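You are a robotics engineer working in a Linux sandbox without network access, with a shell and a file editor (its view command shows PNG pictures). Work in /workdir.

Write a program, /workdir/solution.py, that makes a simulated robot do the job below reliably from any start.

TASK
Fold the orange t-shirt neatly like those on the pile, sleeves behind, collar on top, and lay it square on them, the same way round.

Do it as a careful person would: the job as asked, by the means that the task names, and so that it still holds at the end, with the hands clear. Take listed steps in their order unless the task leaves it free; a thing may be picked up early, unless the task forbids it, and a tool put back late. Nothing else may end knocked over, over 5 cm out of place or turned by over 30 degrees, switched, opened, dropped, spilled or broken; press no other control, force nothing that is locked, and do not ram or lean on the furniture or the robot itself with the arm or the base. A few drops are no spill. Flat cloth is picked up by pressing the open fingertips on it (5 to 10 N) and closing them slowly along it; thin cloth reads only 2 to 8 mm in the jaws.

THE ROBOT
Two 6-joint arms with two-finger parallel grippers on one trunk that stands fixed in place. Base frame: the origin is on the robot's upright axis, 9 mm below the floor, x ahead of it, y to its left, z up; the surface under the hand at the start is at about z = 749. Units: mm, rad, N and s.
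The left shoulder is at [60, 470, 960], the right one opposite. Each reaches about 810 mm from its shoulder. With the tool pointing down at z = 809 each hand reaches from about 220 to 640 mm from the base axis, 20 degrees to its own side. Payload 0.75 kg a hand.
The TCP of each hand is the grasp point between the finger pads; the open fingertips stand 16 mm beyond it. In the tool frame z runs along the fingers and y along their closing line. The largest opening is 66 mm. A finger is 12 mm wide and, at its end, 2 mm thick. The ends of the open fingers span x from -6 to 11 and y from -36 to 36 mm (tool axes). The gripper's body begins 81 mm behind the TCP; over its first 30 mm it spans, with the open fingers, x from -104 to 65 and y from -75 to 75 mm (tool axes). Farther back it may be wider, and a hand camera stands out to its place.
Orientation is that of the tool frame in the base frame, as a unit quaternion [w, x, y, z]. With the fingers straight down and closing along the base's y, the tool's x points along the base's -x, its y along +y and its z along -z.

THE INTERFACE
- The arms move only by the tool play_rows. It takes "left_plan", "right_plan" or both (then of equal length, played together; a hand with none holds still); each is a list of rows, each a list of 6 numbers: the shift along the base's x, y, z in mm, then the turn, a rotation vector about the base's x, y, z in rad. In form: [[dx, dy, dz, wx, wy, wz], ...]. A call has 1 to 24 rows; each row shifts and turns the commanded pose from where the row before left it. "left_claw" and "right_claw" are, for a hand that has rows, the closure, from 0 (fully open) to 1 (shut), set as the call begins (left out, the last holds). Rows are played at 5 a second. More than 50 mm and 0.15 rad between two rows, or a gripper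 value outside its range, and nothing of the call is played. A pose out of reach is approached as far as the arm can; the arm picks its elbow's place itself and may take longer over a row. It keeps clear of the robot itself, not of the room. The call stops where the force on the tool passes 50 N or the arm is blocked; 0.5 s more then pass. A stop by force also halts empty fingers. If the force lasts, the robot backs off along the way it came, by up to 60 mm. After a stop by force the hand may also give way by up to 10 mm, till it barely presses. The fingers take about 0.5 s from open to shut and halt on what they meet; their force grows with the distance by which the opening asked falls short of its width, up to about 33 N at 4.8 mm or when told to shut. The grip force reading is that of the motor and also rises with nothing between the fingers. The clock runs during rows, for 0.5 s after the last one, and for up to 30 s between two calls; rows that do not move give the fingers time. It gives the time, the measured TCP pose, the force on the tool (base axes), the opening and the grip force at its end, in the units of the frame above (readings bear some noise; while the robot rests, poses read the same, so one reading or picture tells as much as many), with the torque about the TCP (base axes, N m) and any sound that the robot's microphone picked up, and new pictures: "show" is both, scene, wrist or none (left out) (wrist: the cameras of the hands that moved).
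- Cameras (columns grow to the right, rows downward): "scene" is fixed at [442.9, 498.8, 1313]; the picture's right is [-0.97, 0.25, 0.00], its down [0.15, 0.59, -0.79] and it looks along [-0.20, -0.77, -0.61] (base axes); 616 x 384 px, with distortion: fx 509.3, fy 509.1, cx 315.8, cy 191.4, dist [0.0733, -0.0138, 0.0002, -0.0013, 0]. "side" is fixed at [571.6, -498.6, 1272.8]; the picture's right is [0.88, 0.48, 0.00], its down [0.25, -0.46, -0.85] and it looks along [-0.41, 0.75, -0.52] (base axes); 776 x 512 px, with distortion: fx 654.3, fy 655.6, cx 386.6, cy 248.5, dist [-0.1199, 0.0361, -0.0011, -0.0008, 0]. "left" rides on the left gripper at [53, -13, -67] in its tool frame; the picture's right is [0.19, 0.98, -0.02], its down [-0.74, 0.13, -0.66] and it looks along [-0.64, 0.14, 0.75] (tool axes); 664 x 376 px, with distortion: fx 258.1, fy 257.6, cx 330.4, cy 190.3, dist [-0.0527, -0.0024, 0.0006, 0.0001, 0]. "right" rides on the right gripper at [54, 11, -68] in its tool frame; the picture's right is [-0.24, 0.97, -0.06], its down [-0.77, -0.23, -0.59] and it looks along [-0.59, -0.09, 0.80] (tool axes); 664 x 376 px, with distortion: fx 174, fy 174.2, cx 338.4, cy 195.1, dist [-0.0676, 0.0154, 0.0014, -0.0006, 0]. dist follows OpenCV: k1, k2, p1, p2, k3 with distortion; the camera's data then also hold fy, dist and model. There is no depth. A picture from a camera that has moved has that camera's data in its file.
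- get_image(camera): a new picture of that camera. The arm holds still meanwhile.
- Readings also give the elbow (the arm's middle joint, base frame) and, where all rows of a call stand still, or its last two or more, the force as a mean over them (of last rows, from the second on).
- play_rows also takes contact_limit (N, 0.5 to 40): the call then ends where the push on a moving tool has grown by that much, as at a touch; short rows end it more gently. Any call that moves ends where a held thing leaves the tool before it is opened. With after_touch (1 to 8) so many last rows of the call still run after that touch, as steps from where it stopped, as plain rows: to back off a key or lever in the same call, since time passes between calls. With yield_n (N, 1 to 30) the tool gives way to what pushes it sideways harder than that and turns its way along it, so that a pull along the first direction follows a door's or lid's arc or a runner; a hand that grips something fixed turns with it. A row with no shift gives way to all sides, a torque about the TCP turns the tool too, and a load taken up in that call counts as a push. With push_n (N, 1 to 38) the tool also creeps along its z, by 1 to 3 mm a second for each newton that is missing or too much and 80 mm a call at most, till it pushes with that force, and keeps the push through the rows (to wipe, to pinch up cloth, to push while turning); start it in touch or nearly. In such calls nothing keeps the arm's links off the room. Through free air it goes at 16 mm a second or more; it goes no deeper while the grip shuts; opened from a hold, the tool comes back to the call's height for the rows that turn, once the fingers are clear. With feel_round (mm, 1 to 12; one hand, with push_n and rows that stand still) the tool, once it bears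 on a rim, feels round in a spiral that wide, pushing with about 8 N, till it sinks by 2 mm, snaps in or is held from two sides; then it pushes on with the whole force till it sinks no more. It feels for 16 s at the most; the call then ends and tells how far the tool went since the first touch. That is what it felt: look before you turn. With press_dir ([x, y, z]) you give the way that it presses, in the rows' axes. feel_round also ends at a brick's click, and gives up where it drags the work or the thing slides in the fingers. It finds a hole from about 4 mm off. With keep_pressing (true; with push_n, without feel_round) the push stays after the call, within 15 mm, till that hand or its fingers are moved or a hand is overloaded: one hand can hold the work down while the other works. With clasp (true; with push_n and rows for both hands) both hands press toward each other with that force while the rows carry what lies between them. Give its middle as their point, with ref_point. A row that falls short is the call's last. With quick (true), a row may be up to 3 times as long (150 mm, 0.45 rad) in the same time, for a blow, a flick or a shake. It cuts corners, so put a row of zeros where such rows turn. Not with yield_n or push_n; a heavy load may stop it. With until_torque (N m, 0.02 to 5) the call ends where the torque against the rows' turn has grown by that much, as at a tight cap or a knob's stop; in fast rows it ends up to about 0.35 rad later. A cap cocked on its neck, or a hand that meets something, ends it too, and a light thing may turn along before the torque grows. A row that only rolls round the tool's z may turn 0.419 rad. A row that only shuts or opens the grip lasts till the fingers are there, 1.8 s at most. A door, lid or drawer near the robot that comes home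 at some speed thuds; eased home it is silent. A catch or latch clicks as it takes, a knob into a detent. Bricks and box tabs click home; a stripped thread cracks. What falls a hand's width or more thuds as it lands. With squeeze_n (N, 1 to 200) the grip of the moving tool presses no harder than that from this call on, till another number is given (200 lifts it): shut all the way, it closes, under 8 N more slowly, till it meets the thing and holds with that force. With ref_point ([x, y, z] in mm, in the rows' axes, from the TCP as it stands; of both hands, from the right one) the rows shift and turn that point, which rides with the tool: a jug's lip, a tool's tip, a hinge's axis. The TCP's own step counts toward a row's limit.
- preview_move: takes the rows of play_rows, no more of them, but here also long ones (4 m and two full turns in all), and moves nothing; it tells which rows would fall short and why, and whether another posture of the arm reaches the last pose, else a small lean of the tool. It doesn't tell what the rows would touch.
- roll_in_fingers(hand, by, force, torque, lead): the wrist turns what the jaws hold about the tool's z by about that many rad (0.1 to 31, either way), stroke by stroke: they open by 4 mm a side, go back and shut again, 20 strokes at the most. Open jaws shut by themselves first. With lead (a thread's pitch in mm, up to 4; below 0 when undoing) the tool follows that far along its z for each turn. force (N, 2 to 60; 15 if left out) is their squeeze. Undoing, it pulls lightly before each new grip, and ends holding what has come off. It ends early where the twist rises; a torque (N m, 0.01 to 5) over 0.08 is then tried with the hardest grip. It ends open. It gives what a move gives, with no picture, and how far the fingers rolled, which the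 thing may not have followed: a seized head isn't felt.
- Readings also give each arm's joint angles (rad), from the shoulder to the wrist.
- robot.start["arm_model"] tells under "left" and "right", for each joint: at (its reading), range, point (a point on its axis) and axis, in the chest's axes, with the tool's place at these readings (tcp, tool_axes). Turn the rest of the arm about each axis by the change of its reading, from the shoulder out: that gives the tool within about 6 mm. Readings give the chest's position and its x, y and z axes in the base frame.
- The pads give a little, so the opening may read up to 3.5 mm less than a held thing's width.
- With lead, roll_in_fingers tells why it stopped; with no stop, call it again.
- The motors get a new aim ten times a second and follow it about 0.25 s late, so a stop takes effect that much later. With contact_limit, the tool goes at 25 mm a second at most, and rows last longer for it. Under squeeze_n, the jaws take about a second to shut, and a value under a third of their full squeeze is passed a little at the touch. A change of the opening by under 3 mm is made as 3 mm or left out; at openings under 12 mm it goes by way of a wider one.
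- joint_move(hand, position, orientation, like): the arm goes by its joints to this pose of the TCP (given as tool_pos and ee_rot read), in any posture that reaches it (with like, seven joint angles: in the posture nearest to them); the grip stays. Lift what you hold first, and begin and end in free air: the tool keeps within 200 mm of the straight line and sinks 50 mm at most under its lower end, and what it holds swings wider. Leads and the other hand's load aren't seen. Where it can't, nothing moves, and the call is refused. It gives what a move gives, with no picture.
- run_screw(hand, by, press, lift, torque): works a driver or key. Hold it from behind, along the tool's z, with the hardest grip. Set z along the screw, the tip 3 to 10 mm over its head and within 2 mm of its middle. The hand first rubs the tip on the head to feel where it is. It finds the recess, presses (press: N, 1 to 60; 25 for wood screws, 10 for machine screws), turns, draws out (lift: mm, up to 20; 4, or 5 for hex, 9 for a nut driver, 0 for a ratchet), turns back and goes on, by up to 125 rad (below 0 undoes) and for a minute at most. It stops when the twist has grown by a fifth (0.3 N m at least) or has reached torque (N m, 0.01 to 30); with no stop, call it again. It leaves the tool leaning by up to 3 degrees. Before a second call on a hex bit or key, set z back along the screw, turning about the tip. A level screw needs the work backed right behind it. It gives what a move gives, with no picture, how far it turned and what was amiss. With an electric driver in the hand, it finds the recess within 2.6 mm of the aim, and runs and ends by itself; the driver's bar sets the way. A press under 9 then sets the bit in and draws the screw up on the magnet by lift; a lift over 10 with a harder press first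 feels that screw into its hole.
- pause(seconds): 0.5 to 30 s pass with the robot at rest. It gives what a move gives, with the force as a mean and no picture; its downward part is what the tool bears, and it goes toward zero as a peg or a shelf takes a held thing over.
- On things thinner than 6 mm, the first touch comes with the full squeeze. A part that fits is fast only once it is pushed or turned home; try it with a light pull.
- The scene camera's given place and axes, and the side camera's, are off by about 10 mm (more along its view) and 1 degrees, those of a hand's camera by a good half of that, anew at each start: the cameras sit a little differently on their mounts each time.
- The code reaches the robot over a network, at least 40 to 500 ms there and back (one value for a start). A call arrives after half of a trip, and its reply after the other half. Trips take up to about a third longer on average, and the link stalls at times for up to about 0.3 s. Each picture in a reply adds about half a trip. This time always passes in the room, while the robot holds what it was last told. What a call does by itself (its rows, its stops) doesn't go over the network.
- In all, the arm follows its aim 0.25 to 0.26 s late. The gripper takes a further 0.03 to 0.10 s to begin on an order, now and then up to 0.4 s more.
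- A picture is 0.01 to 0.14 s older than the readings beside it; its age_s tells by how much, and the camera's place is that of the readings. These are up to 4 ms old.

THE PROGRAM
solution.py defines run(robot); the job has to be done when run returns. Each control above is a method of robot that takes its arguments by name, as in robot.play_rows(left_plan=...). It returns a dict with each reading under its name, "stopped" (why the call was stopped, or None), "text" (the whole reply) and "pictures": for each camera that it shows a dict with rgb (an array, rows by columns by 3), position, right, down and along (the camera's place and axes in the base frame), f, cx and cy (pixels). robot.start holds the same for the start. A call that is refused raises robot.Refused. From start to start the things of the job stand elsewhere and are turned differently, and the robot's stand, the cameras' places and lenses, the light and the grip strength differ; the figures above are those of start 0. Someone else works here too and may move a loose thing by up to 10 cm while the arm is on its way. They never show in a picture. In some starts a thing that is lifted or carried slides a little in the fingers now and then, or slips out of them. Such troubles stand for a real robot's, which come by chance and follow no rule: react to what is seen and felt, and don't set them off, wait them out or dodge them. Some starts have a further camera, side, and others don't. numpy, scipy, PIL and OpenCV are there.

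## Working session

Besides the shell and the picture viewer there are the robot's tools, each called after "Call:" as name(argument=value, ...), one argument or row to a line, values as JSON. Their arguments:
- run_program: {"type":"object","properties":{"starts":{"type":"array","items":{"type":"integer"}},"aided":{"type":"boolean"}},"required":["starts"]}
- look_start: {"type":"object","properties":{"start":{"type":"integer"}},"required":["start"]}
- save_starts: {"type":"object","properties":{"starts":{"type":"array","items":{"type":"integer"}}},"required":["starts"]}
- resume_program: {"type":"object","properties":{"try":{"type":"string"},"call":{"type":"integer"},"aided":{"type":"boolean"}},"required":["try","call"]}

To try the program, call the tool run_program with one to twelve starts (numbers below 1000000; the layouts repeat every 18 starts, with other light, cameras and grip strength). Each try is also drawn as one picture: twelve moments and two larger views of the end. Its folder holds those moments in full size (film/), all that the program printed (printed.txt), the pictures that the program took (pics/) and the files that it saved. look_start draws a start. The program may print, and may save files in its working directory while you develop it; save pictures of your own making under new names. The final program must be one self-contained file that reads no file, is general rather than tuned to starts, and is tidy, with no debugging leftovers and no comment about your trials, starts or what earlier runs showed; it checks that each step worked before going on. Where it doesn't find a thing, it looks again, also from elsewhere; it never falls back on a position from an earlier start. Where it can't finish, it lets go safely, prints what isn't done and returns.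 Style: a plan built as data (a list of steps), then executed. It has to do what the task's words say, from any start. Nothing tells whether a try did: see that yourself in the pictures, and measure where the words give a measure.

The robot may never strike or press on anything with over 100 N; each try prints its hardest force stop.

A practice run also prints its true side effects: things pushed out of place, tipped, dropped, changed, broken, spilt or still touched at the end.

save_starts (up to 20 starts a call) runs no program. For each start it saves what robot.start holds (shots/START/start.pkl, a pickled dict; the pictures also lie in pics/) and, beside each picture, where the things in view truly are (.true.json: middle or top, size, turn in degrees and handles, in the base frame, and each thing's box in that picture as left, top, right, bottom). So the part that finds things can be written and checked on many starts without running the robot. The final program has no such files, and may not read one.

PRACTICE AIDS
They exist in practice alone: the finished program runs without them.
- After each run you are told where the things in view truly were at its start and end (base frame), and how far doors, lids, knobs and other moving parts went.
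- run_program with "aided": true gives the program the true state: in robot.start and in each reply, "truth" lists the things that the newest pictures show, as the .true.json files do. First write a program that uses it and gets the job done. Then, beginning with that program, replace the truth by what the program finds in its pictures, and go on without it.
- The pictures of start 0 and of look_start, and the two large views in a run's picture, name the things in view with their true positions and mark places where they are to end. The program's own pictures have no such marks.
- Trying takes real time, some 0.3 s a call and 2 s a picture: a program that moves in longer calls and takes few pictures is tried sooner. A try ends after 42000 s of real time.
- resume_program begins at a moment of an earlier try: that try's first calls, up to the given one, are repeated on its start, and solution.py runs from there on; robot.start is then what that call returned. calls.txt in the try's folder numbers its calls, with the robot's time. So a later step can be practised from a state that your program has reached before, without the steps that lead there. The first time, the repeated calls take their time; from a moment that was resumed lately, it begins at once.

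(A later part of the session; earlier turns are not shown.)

View /workdir/v/m.png

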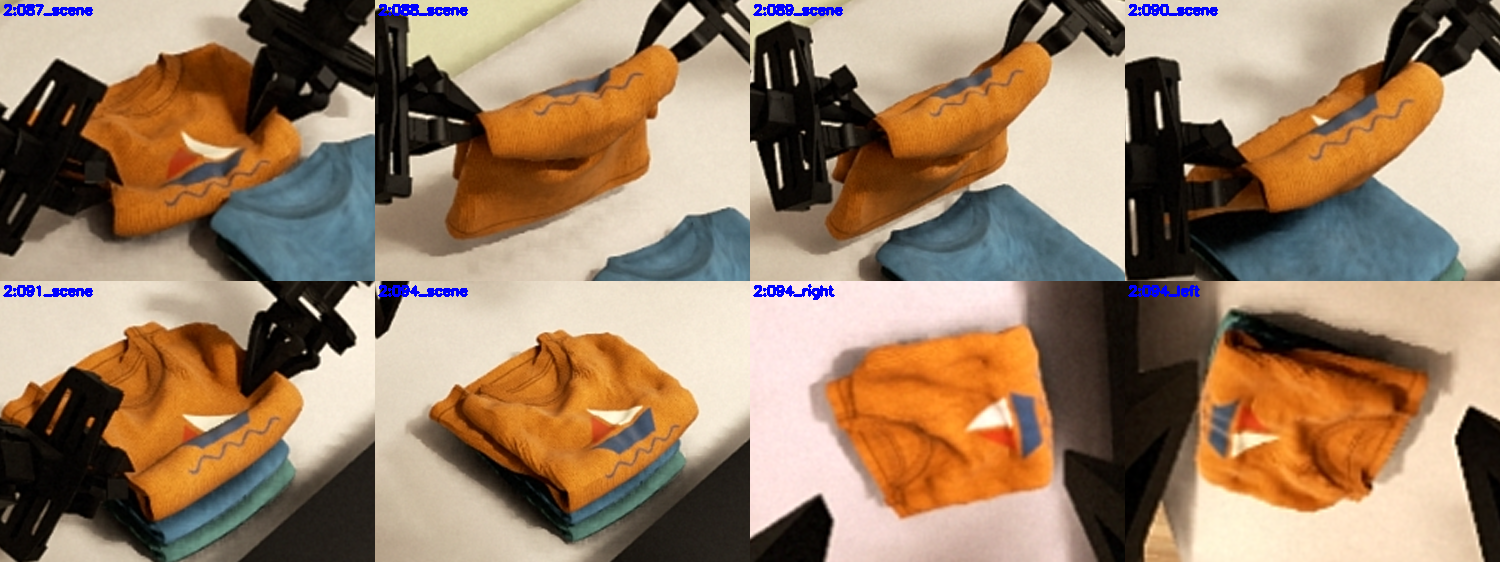

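```bash
cd /workdir && ls && cat src/a_geom.py src/b_vision.py src/c_motion.py
```

```text
cal.py
cal2.py
cal_fit.pkl
crop.py
dev.py
e10.py
e12.py
e14.py
e15.py
e16.py
e2.py
e3.py
e4.py
e5.py
e5lib.py
e7.py
e8.py
e9.py
errs.py
lg
lib0.py
looks.py
mk2.py
mock.py
mont.py
pics
runs
seg.py
shots
solution.py
src
start0
state2.py
t_cal.py
util.py
v
"""Folds the orange t-shirt like those on the pile and lays it square on them."""
from collections import namedtuple

import cv2
import numpy as np
from scipy import ndimage
from scipy.optimize import least_squares
from scipy.spatial.transform import Rotation as Rot

HANDS = ("left", "right")
SIDE = {"left": 1, "right": -1}
TIP = 16.0                  # fingertips beyond the TCP, mm
JAW = 66.0                  # largest opening, mm
DEG = np.pi / 180
UP = np.array([0.0, 0.0, 1.0])
DOWN = Rot.from_matrix(np.diag([-1.0, 1.0, -1.0]))

Pose = namedtuple("Pose", "tip rot")        # fingertips' middle and tool axes


class Failed(Exception):
    """A step did not work."""


# ---------------------------------------------------------------- geometry

def unit(angle):
    return np.array([np.cos(angle), np.sin(angle)])


def wrap(angle):
    return (angle + np.pi) % (2 * np.pi) - np.pi


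def heading(v):
    return np.arctan2(v[1], v[0])


def normed(v):
    return v / (np.linalg.norm(v) + 1e-9)


def yawed(angle):
    """Fingers straight down, the hand's camera looking toward this heading."""
    return Rot.from_rotvec(angle * UP) * DOWN


def lean(direction, angle):
    """The turn that swings downward fingers toward a level direction."""
    return Rot.from_rotvec(angle * normed(np.array([direction[1], -direction[0], 0.0])))


class Frame:
    """A frame in the table's plane: u runs along its heading, v to the left of it."""

    def __init__(self, origin, angle):
        self.origin, self.angle = np.array(origin, float), angle
        self.axes = np.array([unit(angle), unit(angle + np.pi / 2)])

    def at(self, u, v):
        return self.origin + np.array([u, v]) @ self.axes

    def local(self, points):
        return (np.asarray(points) - self.origin) @ self.axes.T


def outline_distance(polygon, points):
    """Signed distance of points from a clockwise polygon, positive outside."""
    edge = np.roll(polygon, -1, 0) - polygon
    rel = points[:, None] - polygon
    along = np.clip((rel * edge).sum(2) / (edge * edge).sum(1), 0, 1)
    gap = rel - along[..., None] * edge
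    k = (gap * gap).sum(2).argmin(1)
    gap, edge = gap[np.arange(len(points)), k], edge[k]
    return np.linalg.norm(gap, axis=1) * np.sign(edge[:, 0] * gap[:, 1] - edge[:, 1] * gap[:, 0])


# ---------------------------------------------------------------- arms

class Arm:
    """One arm's reach, and how far its readings and its camera are off."""

    # Joint zeros (deg), sag at shoulder and wrist (deg), shift of the tool (mm),
    # shift (mm) and turn (deg) of the camera on its bracket.
    SPREAD = np.array([0.7, 0.7, 0.7, 2.5, 2.5, 2.5, 0.4, 0.4, 4, 4, 4, 6, 6, 8, 0.35, 0.35, 0.35])

    def __init__(self, start, hand):
        model = start["arm_model"][hand]
        joints = np.array(model["point"]) + start["chest position"]
        self.shoulder = joints[1]
        self.upper = np.linalg.norm(joints[3] - joints[1])
        self.fore = np.linalg.norm(joints[5] - joints[3])
        self.hand = np.linalg.norm(np.array(model["tcp"]) - model["point"][5]) + TIP
        self.home = self.joint_effects(read_pose(start, hand))
        self.errors = np.zeros(len(self.SPREAD))

    def wrist(self, pose):
        """The wrist's place, from the shoulder."""
        return pose.tip - self.hand * pose.rot.apply(UP) - self.shoulder

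    def upper_arm_slope(self, wrist):
        span = np.linalg.norm(wrist)
        cosine = (self.upper ** 2 + span ** 2 - self.fore ** 2) / (2 * self.upper * span)
        return np.arcsin(wrist[2] / span) + np.arccos(np.clip(cosine, -1, 1))

    def reaches(self, pose):
        wrist = self.wrist(pose)
        return (np.linalg.norm(wrist) < 0.96 * (self.upper + self.fore)
                and self.upper_arm_slope(wrist) > 11 * DEG)

    def within_reach(self, pose, level_jaws=False):
        """The pose, leaned outward no more than the reach needs; with level_jaws, about the closing line."""
        if self.reaches(pose):
            return pose
        fingers, away = pose.rot.apply(UP), pose.tip - self.shoulder
        farthest = lean(away, np.interp(away[2], (-180, -80), (43, 75)) * DEG).apply(-UP)
        axis = normed(np.cross(fingers, farthest))
        if level_jaws:
            closing = pose.rot.apply([0, 1, 0])
            axis = closing * np.sign(closing @ axis)
        for angle in np.linspace(0, np.arccos(min(1, fingers @ farthest)), 40):
            leaned = Pose(pose.tip, Rot.from_rotvec(angle * axis) * pose.rot)
            if self.reaches(leaned):
                break
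        return leaned

    def spell(self, pose):
        """A pose as place, lean and heading, the heading within half a turn of the arm's."""
        fingers = pose.rot.apply(UP)
        tilt = lean(fingers, np.arccos(np.clip(-fingers[2], -1, 1)))
        azimuth = heading(self.wrist(pose))
        yaw = heading((tilt.inv() * pose.rot).apply([-1, 0, 0]))
        return np.r_[pose.tip, tilt.as_rotvec(), azimuth + wrap(yaw - azimuth)]

    def joint_effects(self, pose):
        """The tool's turn and shift for a degree of each joint zero and of each sag."""
        wrist, tool = self.wrist(pose), pose.rot.apply(UP)
        out, slope = normed(wrist * [1, 1, 0]), self.upper_arm_slope(wrist)
        elbow = self.upper * (np.cos(slope) * out + np.sin(slope) * UP)
        fore, pitch = normed(wrist - elbow), np.cross(UP, out)
        axes = np.array([UP, pitch, pitch, fore, normed(np.cross(fore, tool)), tool,
                         pitch * (wrist @ out - 450) / 400, np.cross(UP, tool)])
        pivots = np.array([0 * UP, 0 * UP, elbow, wrist, wrist, wrist, 0 * UP, wrist])
        return axes * DEG, np.cross(axes, pose.tip - self.shoulder - pivots) * DEG

    def offset(self, effects):
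        """The turn and the shift that lead from the read pose to the true one."""
        joints = self.errors[:8] + [0, 0, 0, 0, 0, 0, 0.6, 0.7]
        return (Rot.from_rotvec(joints @ effects[0]),
                joints @ (effects[1] - self.home[1]) + self.errors[8:11])

    def true_pose(self, read):
        turn, shift = self.offset(self.joint_effects(read))
        return Pose(read.tip + shift, turn * read.rot)

    def as_read(self, true):
        turn, shift = self.offset(self.joint_effects(true))
        return Pose(true.tip - shift, turn.inv() * true.rot)


def read_pose(reply, hand):
    w, x, y, z = reply[hand + "_ee_rot"]
    rot = Rot.from_quat([x, y, z, w])
    return Pose(np.array(reply[hand + "_tool_pos"]) + TIP * rot.apply(UP), rot)


# ---------------------------------------------------------------- pictures

def orange_mask(rgb):
    r, g, b = cv2.split(cv2.GaussianBlur(rgb.astype(np.float32), (0, 0), 1.0))
    warm, red = (r - b) / (r + b + 16), (r - g) / (r + g + 16)
    hue = (g - b) / np.maximum(r - b, 1)
    core = (warm > 0.36) & (red > 0.14) & (hue > 0.2) & (r > 50)
    if core.sum() < 100:
        return core
    mask = (warm > 0.62 * np.percentile(warm[core], 70)) & (red > 0.08) & (hue > 0.1)
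    return ndimage.binary_opening(mask, np.ones((3, 3)))


class View:
    """One picture, with what is needed to lay its pixels out on a level plane."""

    def __init__(self, name, picture, arm=None, read=None):
        self.name, self.picture, self.rgb = name, picture, picture["rgb"]
        self.arm, self.read = arm, read
        self.place = np.array(picture["position"], float)
        self.axes = np.array([picture["right"], picture["down"], picture["along"]], float)
        self.effects = arm.joint_effects(read) if arm else None
        self.errors = np.zeros(6)       # this picture's own shift (mm) and turn (deg)

    def camera(self):
        """The camera's corrected place and axes."""
        place, turn = self.place + self.errors[:3], Rot.from_rotvec(self.errors[3:] * DEG)
        if self.arm:
            tool_turn, shift = self.arm.offset(self.effects)
            bracket = self.read.rot.apply(self.arm.errors[11:].reshape(2, 3))
            place = self.read.tip + shift + tool_turn.apply(place + bracket[0] - self.read.tip)
            turn = turn * tool_turn * Rot.from_rotvec(bracket[1] * DEG)
        return place, turn.apply(self.axes)

    def distort(self, x, y):
        """Pixels of rays (x, y, 1), and the lens' stretch there."""
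        p = self.picture
        k1, k2, p1, p2, k3 = p.get("dist", np.zeros(5))
        r2 = x * x + y * y
        gain = 1 + r2 * (k1 + r2 * (k2 + r2 * k3))
        col = p["cx"] + p["f"] * (x * gain + 2 * p1 * x * y + p2 * (r2 + 2 * x * x))
        row = p["cy"] + p.get("fy", p["f"]) * (y * gain + 2 * p2 * x * y + p1 * (r2 + 2 * y * y))
        return np.stack([col, row], -1), 1 + r2 * (3 * k1 + r2 * (5 * k2 + 7 * r2 * k3))

    def rays(self, pixels):
        """Rays through pixels in the camera's axes, without those beyond the lens' range."""
        ray = np.zeros((len(pixels), 2))
        for _ in range(40):
            seen, stretch = self.distort(*ray.T)
            ray += (pixels - seen) / (self.picture["f"] * np.maximum(stretch, 1)[:, None])
            ray = np.clip(ray, -5, 5)
        return np.c_[ray, np.ones(len(ray))][np.linalg.norm(pixels - seen, axis=1) < 0.3]

    def on_plane(self, rays, z):
        """Where rays meet the plane at height z, and how far from the camera that is."""
        place, axes = self.camera()
        way = rays @ axes
        way = way * ((z - place[2]) / np.minimum(way[:, 2], -1e-3))[:, None]
        return place[:2] + way[:, :2], np.linalg.norm(way, axis=1)

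    def pixels(self, points):
        """The pixels of points, and which of them the picture covers."""
        place, axes = self.camera()
        x, y, depth = np.moveaxis((points - place) @ axes.T, -1, 0)
        x, y = x / np.maximum(depth, 1), y / np.maximum(depth, 1)
        pixels, stretch = self.distort(x, y)
        inside = ((pixels > 1) & (pixels < np.array(self.rgb.shape[1::-1]) - 2)).all(-1)
        return pixels, inside & (depth > 1) & (stretch > 0.2) & (x * x + y * y < 6)

    def blobs_near(self, mask, z, centre, radius):
        """The parts of a mask that lie near a place on the plane."""
        labels, count = ndimage.label(mask)
        kept = np.zeros_like(mask)
        for label in np.flatnonzero(np.bincount(labels.ravel())[1:] > 150) + 1:
            rays = self.rays(np.argwhere(labels == label)[::25, ::-1])
            places = self.on_plane(rays, z)[0]
            if len(rays) and np.median(np.linalg.norm(places - centre, axis=1)) < radius:
                kept |= labels == label
        return kept

    def edge_rays(self, mask, every=3):
        """Rays through the mask's outline where it borders on the pale table."""
        contours = cv2.findContours(mask.astype(np.uint8), cv2.RETR_EXTERNAL, cv2.CHAIN_APPROX_NONE)[0]
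        contours = [c[:, 0].astype(float) for c in contours if len(c) > 40]
        if not contours:
            return np.zeros((0, 3))
        points, tangents = (np.vstack([ndimage.gaussian_filter1d(c, width, 0, order, mode="wrap")
                                       for c in contours])[::every] for width, order in ((1, 0), (2.5, 1)))
        normals = tangents[:, ::-1] * [-1, 1] / (np.linalg.norm(tangents, axis=1)[:, None] + 1e-9)
        steps = np.arange(-4, 5.1, 0.5)
        across = (points[:, None] + steps[:, None] * normals[:, None]).astype(np.float32)
        colours = cv2.remap(cv2.GaussianBlur(self.rgb.astype(np.float32), (0, 0), 0.7),
                            across, None, cv2.INTER_LINEAR)
        inner, outer = colours[:, :2].mean(1), colours[:, -2:].mean(1)
        pale = (outer > inner * [0.5, 0.9, 1.4] + [0, 0, 6]).all(1)
        rise = (colours[..., 2] - inner[:, 2:]) / np.maximum(outer - inner, 1)[:, 2:]
        shift = steps[-1] + 0.25 - 0.5 * np.clip((rise - 0.2) / 0.4, 0, 1).sum(1)
        rays = self.rays((points + shift[:, None] * normals)[pale])
        return rays[rays @ self.axes[:, 2] < -0.3 * np.linalg.norm(rays, axis=1)]


# ---------------------------------------------------------------- the flat shirt

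# Half the cut of a t-shirt as (u from the hem, v from the middle), mm; it is scaled to what is seen.
CUT = {"hem": (0, 166.5), "armpit": (261, 164.4), "cuff": (246, 206.5), "sleeve": (346, 252.5),
       "shoulder": (407.5, 135), "yoke": (433.5, 63.5), "collar": (444, 50.5), "nape": (434, 28)}


def shirt_outline(scale):
    half = np.array(list(CUT.values())) * scale
    return np.vstack([half, half[::-1] * [1, -1]])


def place_outline(points, polygon, angles):
    """The frame in which a polygon best matches edge points, and the mean miss in mm."""
    points = points[::max(1, len(points) // 250)]

    def misses(x):
        return outline_distance(polygon, Frame(x[:2], x[2] * DEG).local(points))

    middle, half = np.median(points, axis=0), polygon[:, 0].max() / 2
    best = min((least_squares(misses, np.r_[middle - half * unit(a), a / DEG], loss="soft_l1",
                              f_scale=8, max_nfev=40) for a in angles), key=lambda fit: fit.cost)
    return Frame(best.x[:2], wrap(best.x[2] * DEG)), np.abs(best.fun).mean()


def calibrate(arms, sightings, frame, z):
    """Fits the shirt's place, height and size together with the arms' and cameras' errors.

    sightings pairs each view with the rays through the flat shirt's outline in it."""
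    shirt = np.zeros(6)
    start = np.r_[frame.origin, frame.angle, z, 1, 1]
    everything = range(len(sightings))
    blocks = [(shirt, np.array([50, 50, 0.2, 30, 0.03, 0.02]), everything)]
    blocks += [(arm.errors, Arm.SPREAD, [k for k in everything if sightings[k][0].arm is arm])
               for arm in arms]
    blocks += [(view.errors, np.repeat([0.5, 0.1] if view.arm else [10, 0.8], 3), [k])
               for k, (view, _) in enumerate(sightings)]
    unknowns = [(values, i, spread[i], seen_in) for values, spread, seen_in in blocks
                for i in range(len(values))]
    first = np.cumsum([0] + [len(rays) for _, rays in sightings])

    def current():
        x, y, angle, height, size, breadth = start + shirt
        return Frame((x, y), angle), height, size * np.array([1, breadth])

    def misses(k):
        place, height, scale = current()
        points, distance = sightings[k][0].on_plane(sightings[k][1], height)
        return outline_distance(shirt_outline(scale), place.local(points)) * 300 / distance

    for tolerance in (30, 20, 12, 8, 5, 3, 2, 2):
        miss = np.concatenate([misses(k) for k in everything])
        slopes = np.zeros((len(miss), len(unknowns)))
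        for column, (values, i, spread, seen_in) in enumerate(unknowns):
            values[i] += 1e-3 * spread
            for k in seen_in:
                rows = slice(first[k], first[k + 1])
                slopes[rows, column] = (misses(k) - miss[rows]) / 1e-3
            values[i] -= 1e-3 * spread
        weighted = slopes.T / (1.5 * (tolerance ** 2 + miss ** 2))
        prior = np.array([values[i] / spread for values, i, spread, _ in unknowns])
        step = np.linalg.solve(weighted @ slopes + np.eye(len(unknowns)), weighted @ miss + prior)
        for (values, i, spread, _), change in zip(unknowns, step):
            values[i] -= change * spread
    return (*current(), [np.median(np.abs(misses(k))) for k in everything])


# ---------------------------------------------------------------- motion

class Stopped(Failed):
    """The robot ended a move early."""


class Hands:
    """Moves the hands through true poses and keeps the newest readings."""

    NO_TRIM = Pose(np.zeros(3), Rot.identity())

    def __init__(self, robot):
        self.robot, self.reply = robot, robot.start
        self.arms = {hand: Arm(robot.start, hand) for hand in HANDS}
        self.sent = {hand: read_pose(robot.start, hand) for hand in HANDS}
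        self.aim = {hand: self.pose(hand) for hand in HANDS}
        self.trim = {hand: self.NO_TRIM for hand in HANDS}      # makes up for the soft joints

    def pose(self, hand):
        return self.arms[hand].true_pose(read_pose(self.reply, hand))

    def opening(self, hand):
        return self.reply[hand + "_grip_width"]

    def push(self, hand):
        return self.reply[hand + "_contact_force"][2]

    def views(self):
        return [View(name, picture, self.arms[name], read_pose(self.reply, name)) if name in HANDS
                else View(name, picture) for name, picture in self.reply["pictures"].items()]

    def rows_to(self, poses, pace):
        """Rows that take each hand on to its pose, equally many for all."""
        steps = {}
        for hand, pose in poses.items():
            arm, trim, old = self.arms[hand], self.trim[hand], self.sent[hand]
            self.aim[hand] = arm.within_reach(pose)
            read = arm.as_read(self.aim[hand])
            new = self.sent[hand] = Pose(read.tip + trim.tip, trim.rot * read.rot)
            shift = new.tip - old.tip - TIP * (new.rot.apply(UP) - old.rot.apply(UP))
            steps[hand] = np.r_[shift, (new.rot * old.rot.inv()).as_rotvec()]
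        count = 1 + int(max(max(np.linalg.norm(step[:3]) / pace, np.linalg.norm(step[3:]) / 0.14)
                            for step in steps.values()))
        return [{hand: (step / count).tolist() for hand, step in steps.items()}] * count

    def follow(self, paths, opening=None, pace=45, hold=0, show="none"):
        """Plays a list of poses for each hand, setting the opening (mm) as it begins."""
        rows = [row for poses in zip(*paths.values()) for row in self.rows_to(dict(zip(paths, poses)), pace)]
        rows += [{hand: [0.0] * 6 for hand in paths}] * hold
        claws = {} if opening is None else {hand + "_claw": 1 - opening / JAW for hand in paths}
        for first in range(0, len(rows), 24):
            plans = {hand + "_plan": [row[hand] for row in rows[first:first + 24]] for hand in paths}
            self.reply = self.robot.play_rows(show=show if first + 24 >= len(rows) else "none",
                                              **plans, **claws)
            if self.reply["stopped"] or "short by" in self.reply["text"]:
                for hand in paths:
                    self.sent[hand], self.aim[hand] = read_pose(self.reply, hand), self.pose(hand)
                    self.trim[hand] = self.NO_TRIM
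                raise Stopped(self.reply["stopped"] or "an arm fell short of its pose")

    def go(self, poses, **how):
        self.follow({hand: [pose] for hand, pose in poses.items()}, **how)

    def shift(self, hands, by=(0, 0, 0), **how):
        self.go({hand: Pose(self.aim[hand].tip + by, self.aim[hand].rot) for hand in hands}, **how)

    def swing(self, poses, **how):
        """Goes through free air, turning each wrist the way round that its range allows."""
        paths = {}
        for hand, pose in poses.items():
            first, last = (self.arms[hand].spell(end) for end in (self.aim[hand], pose))
            paths[hand] = [Pose(x[:3], Rot.from_rotvec(x[3:6]) * yawed(x[6]))
                           for x in np.linspace(first, last, 4)[1:]]
            self.trim[hand] = self.NO_TRIM
        self.follow(paths, **how)

    def true_up(self, hands, axes=(1, 1, 0)):
        """From the next move on, makes up for how far the hands now rest from their aims."""
        for hand in hands:
            aim, pose, trim = self.aim[hand], self.pose(hand), self.trim[hand]
            shift = trim.tip + 0.7 * (aim.tip - pose.tip) * axes
            turn = trim.rot.as_rotvec() + 0.8 * (aim.rot * pose.rot.inv()).as_rotvec()
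            self.trim[hand] = Pose(np.clip(shift, -20, 20), Rot.from_rotvec(np.clip(turn, -0.08, 0.08)))

    def press(self, hands, depth, force):
        """Sinks the hands by about depth, then on until each pushes with about this force."""
        sink = {hand: depth for hand in hands}
        for _ in range(7):
            self.go({hand: Pose(self.aim[hand].tip - sink[hand] * UP, self.aim[hand].rot)
                     for hand in sink}, pace=16)
            missing = {hand: force - self.push(hand) for hand in hands}
            sink = {hand: np.clip(0.8 * lack, -6, 6) for hand, lack in missing.items() if not -6 < lack < 2}
            if not sink:
                return
        raise Failed("the fingers found no surface to press on")
```

```bash
cd /workdir && cat dev.py e5lib.py; cat errs.py; cat mock.py
```

```text
# ---- development harness (never part of the final program)
import pickle, base64, time, zlib
np.set_printoptions(suppress=True, precision=1, linewidth=220)
LOG = open('log.txt', 'w')
def log(*a): LOG.write(' '.join(map(str, a)) + '\n'); LOG.flush()
TRUTH = {}; CALLS = [0]; T0 = time.time()
class Spy:
    def __init__(s, robot):
        s.r = robot; s.start = robot.start; s.note(s.start)
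    def note(s, r):
        for o in r.get('truth', []): TRUTH[o['name']] = o
    def __getattr__(s, name):
        def call(**k):
            r = getattr(s.r, name)(**k); CALLS[0] += 1; s.note(r); return r
        return call
_follow = Hands.follow
def follow(s, paths, **how):
    import sys
    f = sys._getframe(1); names = []
    while f and len(names) < 3: names.append(f.f_code.co_name); f = f.f_back
    try: _follow(s, paths, **how)
    finally:
        r = s.reply
        for h in paths:
            p = s.pose(h); a = s.aim[h]
            log(CALLS[0], '<'.join(n for n in names if n != 'go')[:24], h[0], 't', r['clock'], 'aim', a.tip.round(0), 'err', p.tip - a.tip, 'rot', (p.rot * a.rot.inv()).as_rotvec() / DEG,
                'z', (100 * a.rot.apply(UP)).round(), 'q', (np.array(r[h + '_joint angles'][4:]) / DEG).round(), 'Fz', r[h + '_contact_force'][2], 'w', r[h + '_grip_width'], r['stopped'] or '',
                [l[:160] for l in r['text'].split('\n') if 'short' in l] or '', round(time.time() - T0))
Hands.follow = follow
def snap(H, tag, z):
    out = {}
    for v in H.views():
        place, axes = v.camera(); out[v.name] = dict(v.picture, position=place, right=axes[0], down=axes[1], along=axes[2])
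    pickle.dump((out, dict(TRUTH), z), open('look_%s.pkl' % tag, 'wb'))
    o = TRUTH.get('orange t-shirt')
    if o: log('   SHIRT', tag, {k: o[k] for k in o if k not in ('name', 'box')})
    return o
def unpack(s): return pickle.loads(zlib.decompress(base64.b64decode(s)))
def wrist_angles(arm, pose):
    w, tool = arm.wrist(pose), pose.rot.apply(UP); out, sl = normed(w * [1, 1, 0]), arm.upper_arm_slope(w)
    fore = normed(w - arm.upper * (np.cos(sl) * out + np.sin(sl) * UP)); n = normed(np.cross(fore, tool)); p = np.cross(UP, out); y = pose.rot.apply([0, 1, 0])
    return np.array([np.arctan2(np.cross(p, n) @ fore, p @ n), np.arccos(fore @ tool), np.arctan2(np.cross(n, y) @ tool, n @ y)]) / DEG
_rows_to = Hands.rows_to
def rows_to(s, poses, pace):
    rows = _rows_to(s, poses, pace)
    for h in poses:
        q = wrist_angles(s.arms[h], s.aim[h])
        if abs(q[0]) > 130 or q[1] < 10 or abs(q[2]) > 168 or not s.arms[h].reaches(s.aim[h]): log('   RISK', h, s.aim[h].tip.round(), q.round(), s.arms[h].reaches(s.aim[h]))
    return rows
Hands.rows_to = rows_to
def P3(xy,z): return np.array([xy[0],xy[1],z],float)
def setup(robot,n,err=None):
    S=STATE[n]; TRUTH.update(S['truth']); now=robot.start; spy=Spy(robot); spy.start=S['start']
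    H=Hands(spy); H.reply=now
    for h in HANDS:
        H.arms[h].errors[:]=S['errors'][h]; p=read_pose(now,h); e=np.array(err[h] if err else np.zeros(6),float)
        H.sent[h]=Pose(p.tip-e[:3],Rot.from_rotvec(-e[3:]*DEG)*p.rot); H.aim[h]=H.arms[h].true_pose(H.sent[h])
    return H,S['z']-2,np.array(S['off'])
def look(H,z,c,tag,hands=HANDS):
    goal={}
    for h in hands:
        s=SIDE[h]; tip=np.array([330,c[1]+s*200,z+300]); d=np.r_[c,z]-tip
        goal[h]=Pose(tip,lean(d,np.arctan2(np.hypot(*d[:2])+55,390)-25*DEG)*yawed(heading(d)))
    H.swing(goal,opening=66,show='both'); return snap(H,tag,z)
def slide(H,z,f,g,pts,yaw,mid=220,bulge=(0,0),opening=40,force=6):
    c0,c1=f.at(mid,0),g.at(mid,0); da=wrap(g.angle-f.angle)
    def W(h,t,zz):
        a=f.angle+t*da; q=Frame(c0+(c1-c0)*t+np.sin(np.pi*t)*np.array(bulge)-mid*unit(a),a)
        return H.arms[h].within_reach(Pose(P3(q.at(*pts[h]),zz),yawed(yaw[h]+(t-1)*da)),True)
    H.swing({h:W(h,0,z+60) for h in pts},opening=opening); H.true_up(pts)
    H.press(pts,58,force); zz={h:H.aim[h].tip[2] for h in pts}
    H.follow({h:[W(h,t,zz[h]) for t in np.linspace(0,1,17)[1:]] for h in pts})
    H.shift(pts,(0,0,70))
def crossfold(H,z,f,off,inside=35,w=50,vv=55,top=215):
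    def W(h,xy,zz,a,tilt=0):
        s=SIDE[h]; side=s*unit(a+np.pi/2)
        return Pose(P3(xy+vv*side,zz),lean(-unit(a),tilt)*lean(-side,15*DEG)*yawed(a+s*np.pi/2))
    p=f.at(inside-w/2,0)
    H.swing({h:W(h,p,z+50,f.angle) for h in HANDS},opening=w,show='both'); H.true_up(HANDS)
    H.press(HANDS,54,8)
    H.shift(HANDS,(0,0,1),opening=0,hold=2,show='both')
    back=np.array([255,p[1]])
    H.follow({h:[W(h,p+(back-p)*t*t,z+top*t,f.angle) for t in (.25,.5,.75,1)] for h in HANDS},pace=28,show='both')
    o=snap(H,'held',z)
    neck=np.array(o['neck'][:2])+off; a=heading(neck-back); end=neck-22*unit(a)
    def arc(h,t): return W(h,back+(end-back)*np.sin(t),z+28+(top-28)*np.cos(t),a)
    T=np.linspace(0,np.pi/2,13)[1:]
    H.follow({h:[arc(h,t) for t in T[:6]] for h in HANDS},show='both')
    H.follow({h:[arc(h,t) for t in T[6:]] for h in HANDS},show='both')
    H.shift(HANDS,opening=22,hold=1)
    H.follow({h:[W(h,end+25*unit(a),z+45,a),W(h,end+30*unit(a),z+110,a)] for h in HANDS},pace=20)
    return Frame(neck-214*unit(a),a)
def carry(H,z,f,pile,tilt=40,w=56,gap=8,tilt2=40):
    h='right'; R=[h]
    def W(u,dz,t): return Pose(P3(f.at(u,0),z+dz),lean(unit(f.angle),t*DEG)*yawed(f.angle+np.pi/2))
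    c,s=np.cos(tilt*DEG),np.sin(tilt*DEG)
    H.swing({'left':Pose(np.array([330,330,z+300]),yawed(-1.4)),h:W(-gap-10+w/2*c,w/2*s+40,tilt)},opening=w,show='both'); H.true_up(R)
    H.press(R,42,4)
    H.shift(R,P3(unit(f.angle)*(gap+10+15),0),pace=15,show='both'); H.robot.get_image(camera='left')
    H.shift(R,(0,0,0),opening=0,hold=2,show='both'); H.robot.get_image(camera='left')
    T=np.linspace(0,1,11)[1:]
    H.follow({h:[W(30+150*(1-np.cos(t*np.pi/2)),20+280*np.sin(t*np.pi/2)**1.3,tilt*(1-t)) for t in T]},show='both'); snap(H,'hang',z); H.robot.get_image(camera='left')
    def V(u,dz,t): return Pose(P3(pile.at(u,0),z+41+dz),lean(unit(pile.angle),t*DEG)*yawed(pile.angle-np.pi/2))
    H.swing({h:V(270,260,10)},pace=30,show='both'); snap(H,'over',z)
    H.follow({h:[V(260,195,10),V(160,120,25)]},pace=25,show='both'); H.robot.get_image(camera='left')
    H.follow({h:[V(70,40,tilt2),V(22,18,tilt2)]},pace=25,show='both'); snap(H,'laid',z); H.robot.get_image(camera='left')
    H.shift(R,opening=30,hold=1)
    H.follow({h:[V(-15,28,tilt2),V(-25,90,tilt2)]},pace=15)
    H.swing({h:Pose(P3(pile.at(40,0),z+260),yawed(pile.angle))},opening=66,show='both'); snap(H,'end',z); H.robot.get_image(camera='left')
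def S(xy,zz,inward,roll,tilt): return Pose(P3(xy,zz),lean(unit(inward),tilt*DEG)*yawed(inward+roll*DEG))
def scoop(H,z,grips,tilt=40,w=44,push=10):
    c,s=np.cos(tilt*DEG),np.sin(tilt*DEG)
    def W(h,d,zz): e,a,r=grips[h]; return S(e+(d+w/2*c)*unit(a),zz,a,r,tilt)
    H.swing({h:W(h,-14,z+w/2*s+35) for h in grips},opening=w); H.true_up(grips)
    H.press(grips,35,4.5); zz={h:H.aim[h].tip[2]+0.6*max(0,H.push(h)-3) for h in grips}
    H.go({h:W(h,push,zz[h]) for h in grips},pace=15,show='both')
    H.shift(grips,opening=0,hold=2,show='both')
def turnover(H,z,f,half,u0,path,skew0,skew1,low=20):
    "f: heading +x-ish frame on the centre line; path: (u, height, share of the turn)"
    def W(h,u,zz,t,v):
        s=SIDE[h]; sk=(skew0+(skew1-skew0)*t)*DEG
        return S(f.at(u,s*v),z+zz,f.angle-s*(np.pi/2-sk),s*(90-180*t),40+30*min(1,max(0,zz-25)/150))
    scoop(H,z,{h:(f.at(u0-20*np.sin(skew0*DEG),SIDE[h]*half),f.angle-SIDE[h]*(90-skew0)*DEG,SIDE[h]*90) for h in HANDS})
    n=len(path)//2
    H.follow({h:[W(h,*p,half-16) for p in path[:n]] for h in HANDS},show='both')
    H.follow({h:[W(h,*p,half-16) for p in path[n:]] for h in HANDS},show='both')
    H.shift(HANDS,opening=20,hold=1); u,zz,_=path[-1]
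    H.follow({h:[W(h,u,zz+15,1,half+15),W(h,u,zz+70,1,half+40)] for h in HANDS},pace=25)
def box(o,off):
    c=np.array(o['corners'])[:,:2]+off; c=c[np.argsort(c[:,0])]; return c[:2].mean(0),c[2:].mean(0),np.linalg.norm(c[0]-c[1]),np.linalg.norm(c[2]-c[3])
def edgegrip(H,z,grips,tilt=20,w=50,gap=12,force=6):
    c,s=np.cos(tilt*DEG),np.sin(tilt*DEG)
    def W(h,d,zz): e,a,r=grips[h]; return S(e+(d+w/2*c)*unit(a),zz,a,r,tilt)
    H.swing({h:W(h,-gap,z+w/2*s+35) for h in grips},opening=w); H.true_up(grips)
    H.press(grips,37,force)
    H.shift(grips,(0,0,-w/2*s),opening=0,hold=2,pace=5,show='both')
def drag(H,z,e,a,roll,goal,b,tilt=38,top=90,tilt2=38):
    "scoops the edge point e (inward heading a) and drags it to goal (inward heading b) on the pile"
    h='right'; R=[h]
    scoop(H,z,{h:(e,a,roll)},tilt=tilt,w=56,push=14); e=e+18*unit(a); goal=goal+18*unit(b); D=np.linalg.norm(goal-e)
    def W(t,zz,tl): return S(e+(goal-e)*t,z+zz,a+wrap(b-a)*min(1,2*t),roll,tl)
    H.follow({h:[W(0,top*.6,tilt),W(15/D,top,tilt+8),W(60/D,top,tilt+8)]},pace=20,show='both')
    H.follow({h:[W(.6,70,tilt2+5)]},pace=25,show='both')
    H.follow({h:[W(1,62,tilt2)]},pace=25,show='both')
    H.shift(R,opening=30,hold=1)
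    H.follow({h:[W(1+32/D,72,tilt2),W(1+40/D,130,tilt2-15)]},pace=20)
import re,sys
def errs(run):
    out={}
    for l in open(f'/workdir/runs/{run}/log.txt'):
        m=re.search(r' ([lr]) t .*err \[(.*?)\] rot \[(.*?)\]',l)
        if m and (len(sys.argv)<3 or int(l.split()[0])<=int(sys.argv[2])): out[{'l':'left','r':'right'}[m[1]]]=[float(x) for g in m.groups()[1:] for x in g.split()]
    return out
print('ERR=%r'%errs(sys.argv[1]))
"""Kinematic stand-in for the robot: finds plain coding errors before a slow run."""
import pickle,numpy as np,sys,os
from scipy.spatial.transform import Rotation as Rot
class Mock:
    class Refused(Exception): pass
    def __init__(s,st): s.start=st; s.r=dict(st)
    def get_image(s,camera): return {'pictures':{camera:s.start['pictures'][camera]}}
    def play_rows(s,**k):
        r=dict(s.r); r['stopped']=None; r['text']=''
        for h in('left','right'):
            if h+'_plan' not in k: continue
            assert 1<=len(k[h+'_plan'])<=24
            q=r[h+'_ee_rot']; R=Rot.from_quat(list(q[1:])+[q[0]]); p=np.array(r[h+'_tool_pos'])
            for row in k[h+'_plan']:
                assert np.linalg.norm(row[:3])<50 and np.linalg.norm(row[3:])<.15
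                p=p+row[:3]; R=Rot.from_rotvec(row[3:])*R
            q=R.as_quat(); r[h+'_ee_rot']=[q[3],*q[:3]]; r[h+'_tool_pos']=p.tolist(); n=len(k[h+'_plan'])
            r[h+'_contact_force']=[0,0,round(max(0,float(755-(p+16*R.apply([0,0,1]))[2])),1)]
            if h+'_claw' in k: assert 0<=k[h+'_claw']<=1; r[h+'_grip_width']=max(3,66*(1-k[h+'_claw']))
        r['clock']=round(r['clock']+.7+n*.2,1); s.r=r; return r
if __name__=='__main__':
    st=pickle.load(open('runs/005_start2/cal.pkl','rb'))[0][0]; src=open('solution.py').read(); os.makedirs('/tmp/mock',exist_ok=True); os.chdir('/tmp/mock')
    g={}; exec(compile(src,'/workdir/solution.py','exec'),g); g['run'](Mock(st))
```

```bash
cd /workdir && cat e7.py e9.py e14.py e16.py; cat e3.py; sed -n '/def sidefold/,/^def /p' lib0.py
```

```text
def run(robot):
    H,z,off=setup(robot,2,{'left':[-2.8,-0.1,0.8,-0.4,1.9,0.1],'right':[-1.2,2.6,-8.8,-1.2,2.4,0.3]})
    f=Frame(np.array([346,-137])+off,88.5*DEG); g=Frame((650,0),181*DEG)
    slide(H,z,f,g,{'left':(330,-50),'right':(110,50)},{'left':0*DEG,'right':180*DEG},bulge=(30,20))
    o=look(H,z,g.at(220,0),'turned')
    near,far,wn,wf=box(o,off); neck=np.array(o['neck'][:2])+off
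    f=Frame(neck,heading(far-neck)); L=np.linalg.norm(far-neck); log(f.origin,f.angle/DEG,L,wf)
    d=L/2-22
    turnover(H,z,f,wf/2,L-22,[(L/2+d*np.cos(np.pi*t)+4*t,20+0.8*d*np.sin(np.pi*t),t) for t in np.linspace(0,1,17)[1:]],22,-12)
    o=look(H,z,f.at(110,0),'folded')
    near,far,wn,wf=box(o,off); neck=np.array(o['neck'][:2])+off
    f=Frame(far,heading(far-neck)); log(f.origin,f.angle/DEG,wf); t=590-far[0]
    turnover(H,z,f,wf/2,-22,[(-22,60,.1),(t*.2,130,.25),(t*.6,200,.4),(t,245,.5),(t-30,220,.5),(t-100,175,.6),(t-190,90,.8),(t-260,20,1)],0,0)
    o=look(H,z,(440,0),'flipped')
def run(robot):
    H,z,off=setup(robot,2,{'left': [-2.7, -0.3, -8.1, 0.3, 1.7, 0.1], 'right': [0.5, 2.9, -1.0, -0.2, 1.6, 0.7]})
    f=Frame((222.5,3),-2.4*DEG); L=423; half=87; u0=34; u1=L-36
    edgegrip(H,z,{h:(f.at(u0,SIDE[h]*half),f.angle-SIDE[h]*88*DEG,-SIDE[h]*90) for h in HANDS},tilt=12,w=44)
    def W(h,t,v=76,dz=0):
        s=SIDE[h]
        return S(f.at(u0+(u1-u0)*(1-np.cos(np.pi*t))/2,s*v),z+14+6*t+110*np.sin(np.pi*t)+dz,f.angle-s*np.interp(t,(0,.3,1),(88,65,55))*DEG,s*np.interp(t,(0,.7,1),(-90,70,80)),np.interp(t,(0,.25,.6,1),(12,22,25,38)))
    T=np.linspace(0,1,19)[1:]
    for k in range(3): H.follow({h:[W(h,t) for t in T[6*k:6*k+6]] for h in HANDS},show='both')
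    H.shift(HANDS,opening=20,hold=1)
    H.follow({h:[W(h,1,110,10),W(h,1,130,70)] for h in HANDS},pace=25)
    o=look(H,z,(540,0),'folded')
def centre(name): return np.array([o for n,o in TRUTH.items() if name in n][0]['centre'][:2])
def run(robot):
    H,z,off=setup(robot,2,ERR); pile=Frame((283,-399),19*DEG); c0=pile.local(centre('blue kids'))
    f=Frame(np.array([432,0])+off,-2*DEG); g=Frame((495,10),0)
    H.swing({'right':Pose(P3(pile.at(40,0),z+260),yawed(pile.angle))})
    slide(H,z,f,g,{'left':(70,0)},{'left':0},mid=110,opening=66)
    H.swing({'left':Pose(np.array([300,260,z+300]),lean((0.3,-1),.2)*yawed(-1.2))})
    p=Frame((240,-10),0)
    slide(H,z+38,pile,p,{'right':(110,0)},{'right':0},mid=110,opening=66,force=5)
    o=look(H,z,(470,0),'near'); near,far,wn,wf=box(o,off); f=Frame(near-[5,0],heading(far-near))
    p=Frame(centre('blue kids')-c0,0); log('pile',p.origin,centre('teal'),'packet',f.origin,f.angle/DEG,wn)
    edgegrip(H,z,{h:(f.at(20,SIDE[h]*wn/2),f.angle-SIDE[h]*75*DEG,-SIDE[h]*90) for h in HANDS},tilt=26,w=58,gap=10)
    def W(h,f,u,dz,roll,tilt,v=80):
        s=SIDE[h]; return S(f.at(u,s*v),z+dz,f.angle-s*75*DEG,-s*roll,tilt)
    H.follow({h:[W(h,f,24,60,80,26),W(h,f,30,160,50,26)] for h in HANDS},pace=30,show='both')
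    H.follow({h:[W(h,f,30,245,30,26),W(h,p,240,250,30,26)] for h in HANDS},pace=30,show='both'); snap(H,'hang',z)
    H.follow({h:[W(h,p,190,245,35,24),W(h,p,130,215,45,22)] for h in HANDS},pace=25,show='both')
    H.follow({h:[W(h,p,75,160,60,18),W(h,p,40,105,80,16),W(h,p,24,56,90,15)] for h in HANDS},pace=25,show='both')
    H.shift(HANDS,opening=24,hold=1)
    H.follow({h:[W(h,p,24,68,90,15,112),W(h,p,24,130,90,15,135)] for h in HANDS},pace=25)
    look(H,z+40,(350,0),'laid'); log(centre('blue kids'),centre('teal'))
    slide(H,z+58,p,pile,{'right':(110,0)},{'right':pile.angle},mid=110,opening=66,force=5)
    H.swing({'right':Pose(P3(pile.at(40,0),z+260),yawed(pile.angle))},opening=66,show='both'); snap(H,'end',z)
def centre(name): return np.array([o for n,o in TRUTH.items() if name in n][0]['centre'][:2])
def run(robot):
    H,z,off=setup(robot,2,ERR); pile=Frame((283,-399),19*DEG)
    f=Frame((481.5,10.7),-8.5*DEG); p=Frame((252,-38),-3*DEG); half=95; U=66
    scoop(H,z,{h:(f.at(U-12,SIDE[h]*half),f.angle-SIDE[h]*75*DEG,SIDE[h]*90) for h in HANDS},tilt=40,w=56,push=14)
    def V(h,f,u,dz,tilt,v,roll):
        s=SIDE[h]; return S(f.at(u,s*v),z+dz,f.angle-s*85*DEG,s*(90+roll),tilt)
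    H.follow({h:[V(h,f,U,70,45,74,10),V(h,f,U,130,55,78,30),V(h,f,U-15,200,55,78,40)] for h in HANDS},pace=25,show='both'); snap(H,'hang',z)
    H.follow({h:[V(h,p,200,195,55,78,40)] for h in HANDS},pace=25,show='both'); snap(H,'over',z)
    H.follow({h:[V(h,p,160,178,55,78,40),V(h,p,112,145,55,78,35)] for h in HANDS},pace=20,show='both'); snap(H,'mid',z)
    H.follow({h:[V(h,p,82,102,52,78,20),V(h,p,U,56,48,78,0)] for h in HANDS},pace=20,show='both')
    H.shift(HANDS,opening=30,hold=1)
    H.follow({h:[V(h,p,U,62,48,115,0),V(h,p,U,130,30,135,0)] for h in HANDS},pace=25)
    look(H,z+40,(350,0),'laid'); log(centre('blue kids'),centre('teal'))
def run(robot):
    A=Arms(robot); o=A.shirt(); f=frame(o); z=o['centre'][2]-2
    k=KEYS[int(o['centre'][0])]
    V=[dict(w=40,a=25,tilt=30),dict(w=30,a=18,tilt=30),dict(w=56,a=35,tilt=30),dict(w=40,a=25,tilt=0,kw=dict(squeeze_n=30))][k%4]
    print(V)
    g=np.array([495,-135,np.pi/2])
    slide(A,z,f,g,{'left':(330,130),'right':(75,-80)},{'left':rad(30),'right':rad(90)})
    f=frame(look(A,z,at(g,220,0),'1')); print('want',g,'got',f)
    f=sidefold(A,z,f,1,V)
    o=look(A,z,at(f,220,0),'2'); print('expect',at(f,0,-166.5),at(f,434,0))
    def fr(o):
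        p=np.array(o['own_corners'][0][:2]); d=np.array(o['neck'][:2])-p; a=np.arctan2(d[1],d[0])-np.arctan2(166.5,434)
        return np.r_[p+166.5*unit(a+np.pi/2),a]
    g=np.array([320,-135,np.pi/2])
    slide(A,z,fr(o),g,{'left':(350,55),'right':(70,55)},{'left':rad(-60),'right':rad(60)})
    f=fr(look(A,z,at(g,220,0),'3')); print('want',g,'got',f)
    f=sidefold(A,z,f,-1,V)
    look(A,z,at(f,220,0),'4'); print('frame',f)
def sidefold(A,z,f,s,V):
    w,a=V['w'],V['a']
    E={'right':(V.get('hu',50),166.5),'left':(315,236)}; yaw={'right':f[2],'left':f[2]-np.pi}
    out=s*unit(f[2]+np.pi/2)
    def W(h,v,dz,tilt=0): return reach(h,P3(at(f,E[h][0],s*(v+w/2)),z+dz),lean(out,tilt)*rz(yaw[h])*DOWN)
    g={h:E[h][1]-a for h in HANDS}; e={h:2*92+12-g[h] for h in HANDS}
    swing(A,{h:W(h,g[h],40) for h in HANDS},claw={h:1-w/66 for h in HANDS},show='wrist')
    A.go('press',{h:[W(h,g[h],-7)] for h in HANDS},step=16)
    A.go('close',{h:[W(h,g[h],-5)] for h in HANDS},claw={h:1 for h in HANDS},hold=2,show='wrist',**V.get('kw',{}))
    T=np.linspace(0,1,13)[1:]
    def arc(h,t):
        d=(g[h]-e[h])/2
        return W(h,(g[h]+e[h])/2+d*np.cos(np.pi*t),V.get('H',0.8)*d*np.sin(np.pi*t)+5+10*t,rad(V['tilt'])*max(0,2*t-1))
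    A.go('arc1',{h:[arc(h,t) for t in T[:6]] for h in HANDS},show='both')
    A.go('arc2',{h:[arc(h,t) for t in T[6:]] for h in HANDS},show='both')
    A.go('open',{h:[arc(h,1)] for h in HANDS},claw={h:0.7 for h in HANDS},hold=1)
    A.go('away',{h:[W(h,e[h]-30,25,rad(V['tilt'])),W(h,e[h]-45,80,rad(V['tilt']))] for h in HANDS},step=20)
    return np.r_[at(f,0,s*w/2),f[2]]
```

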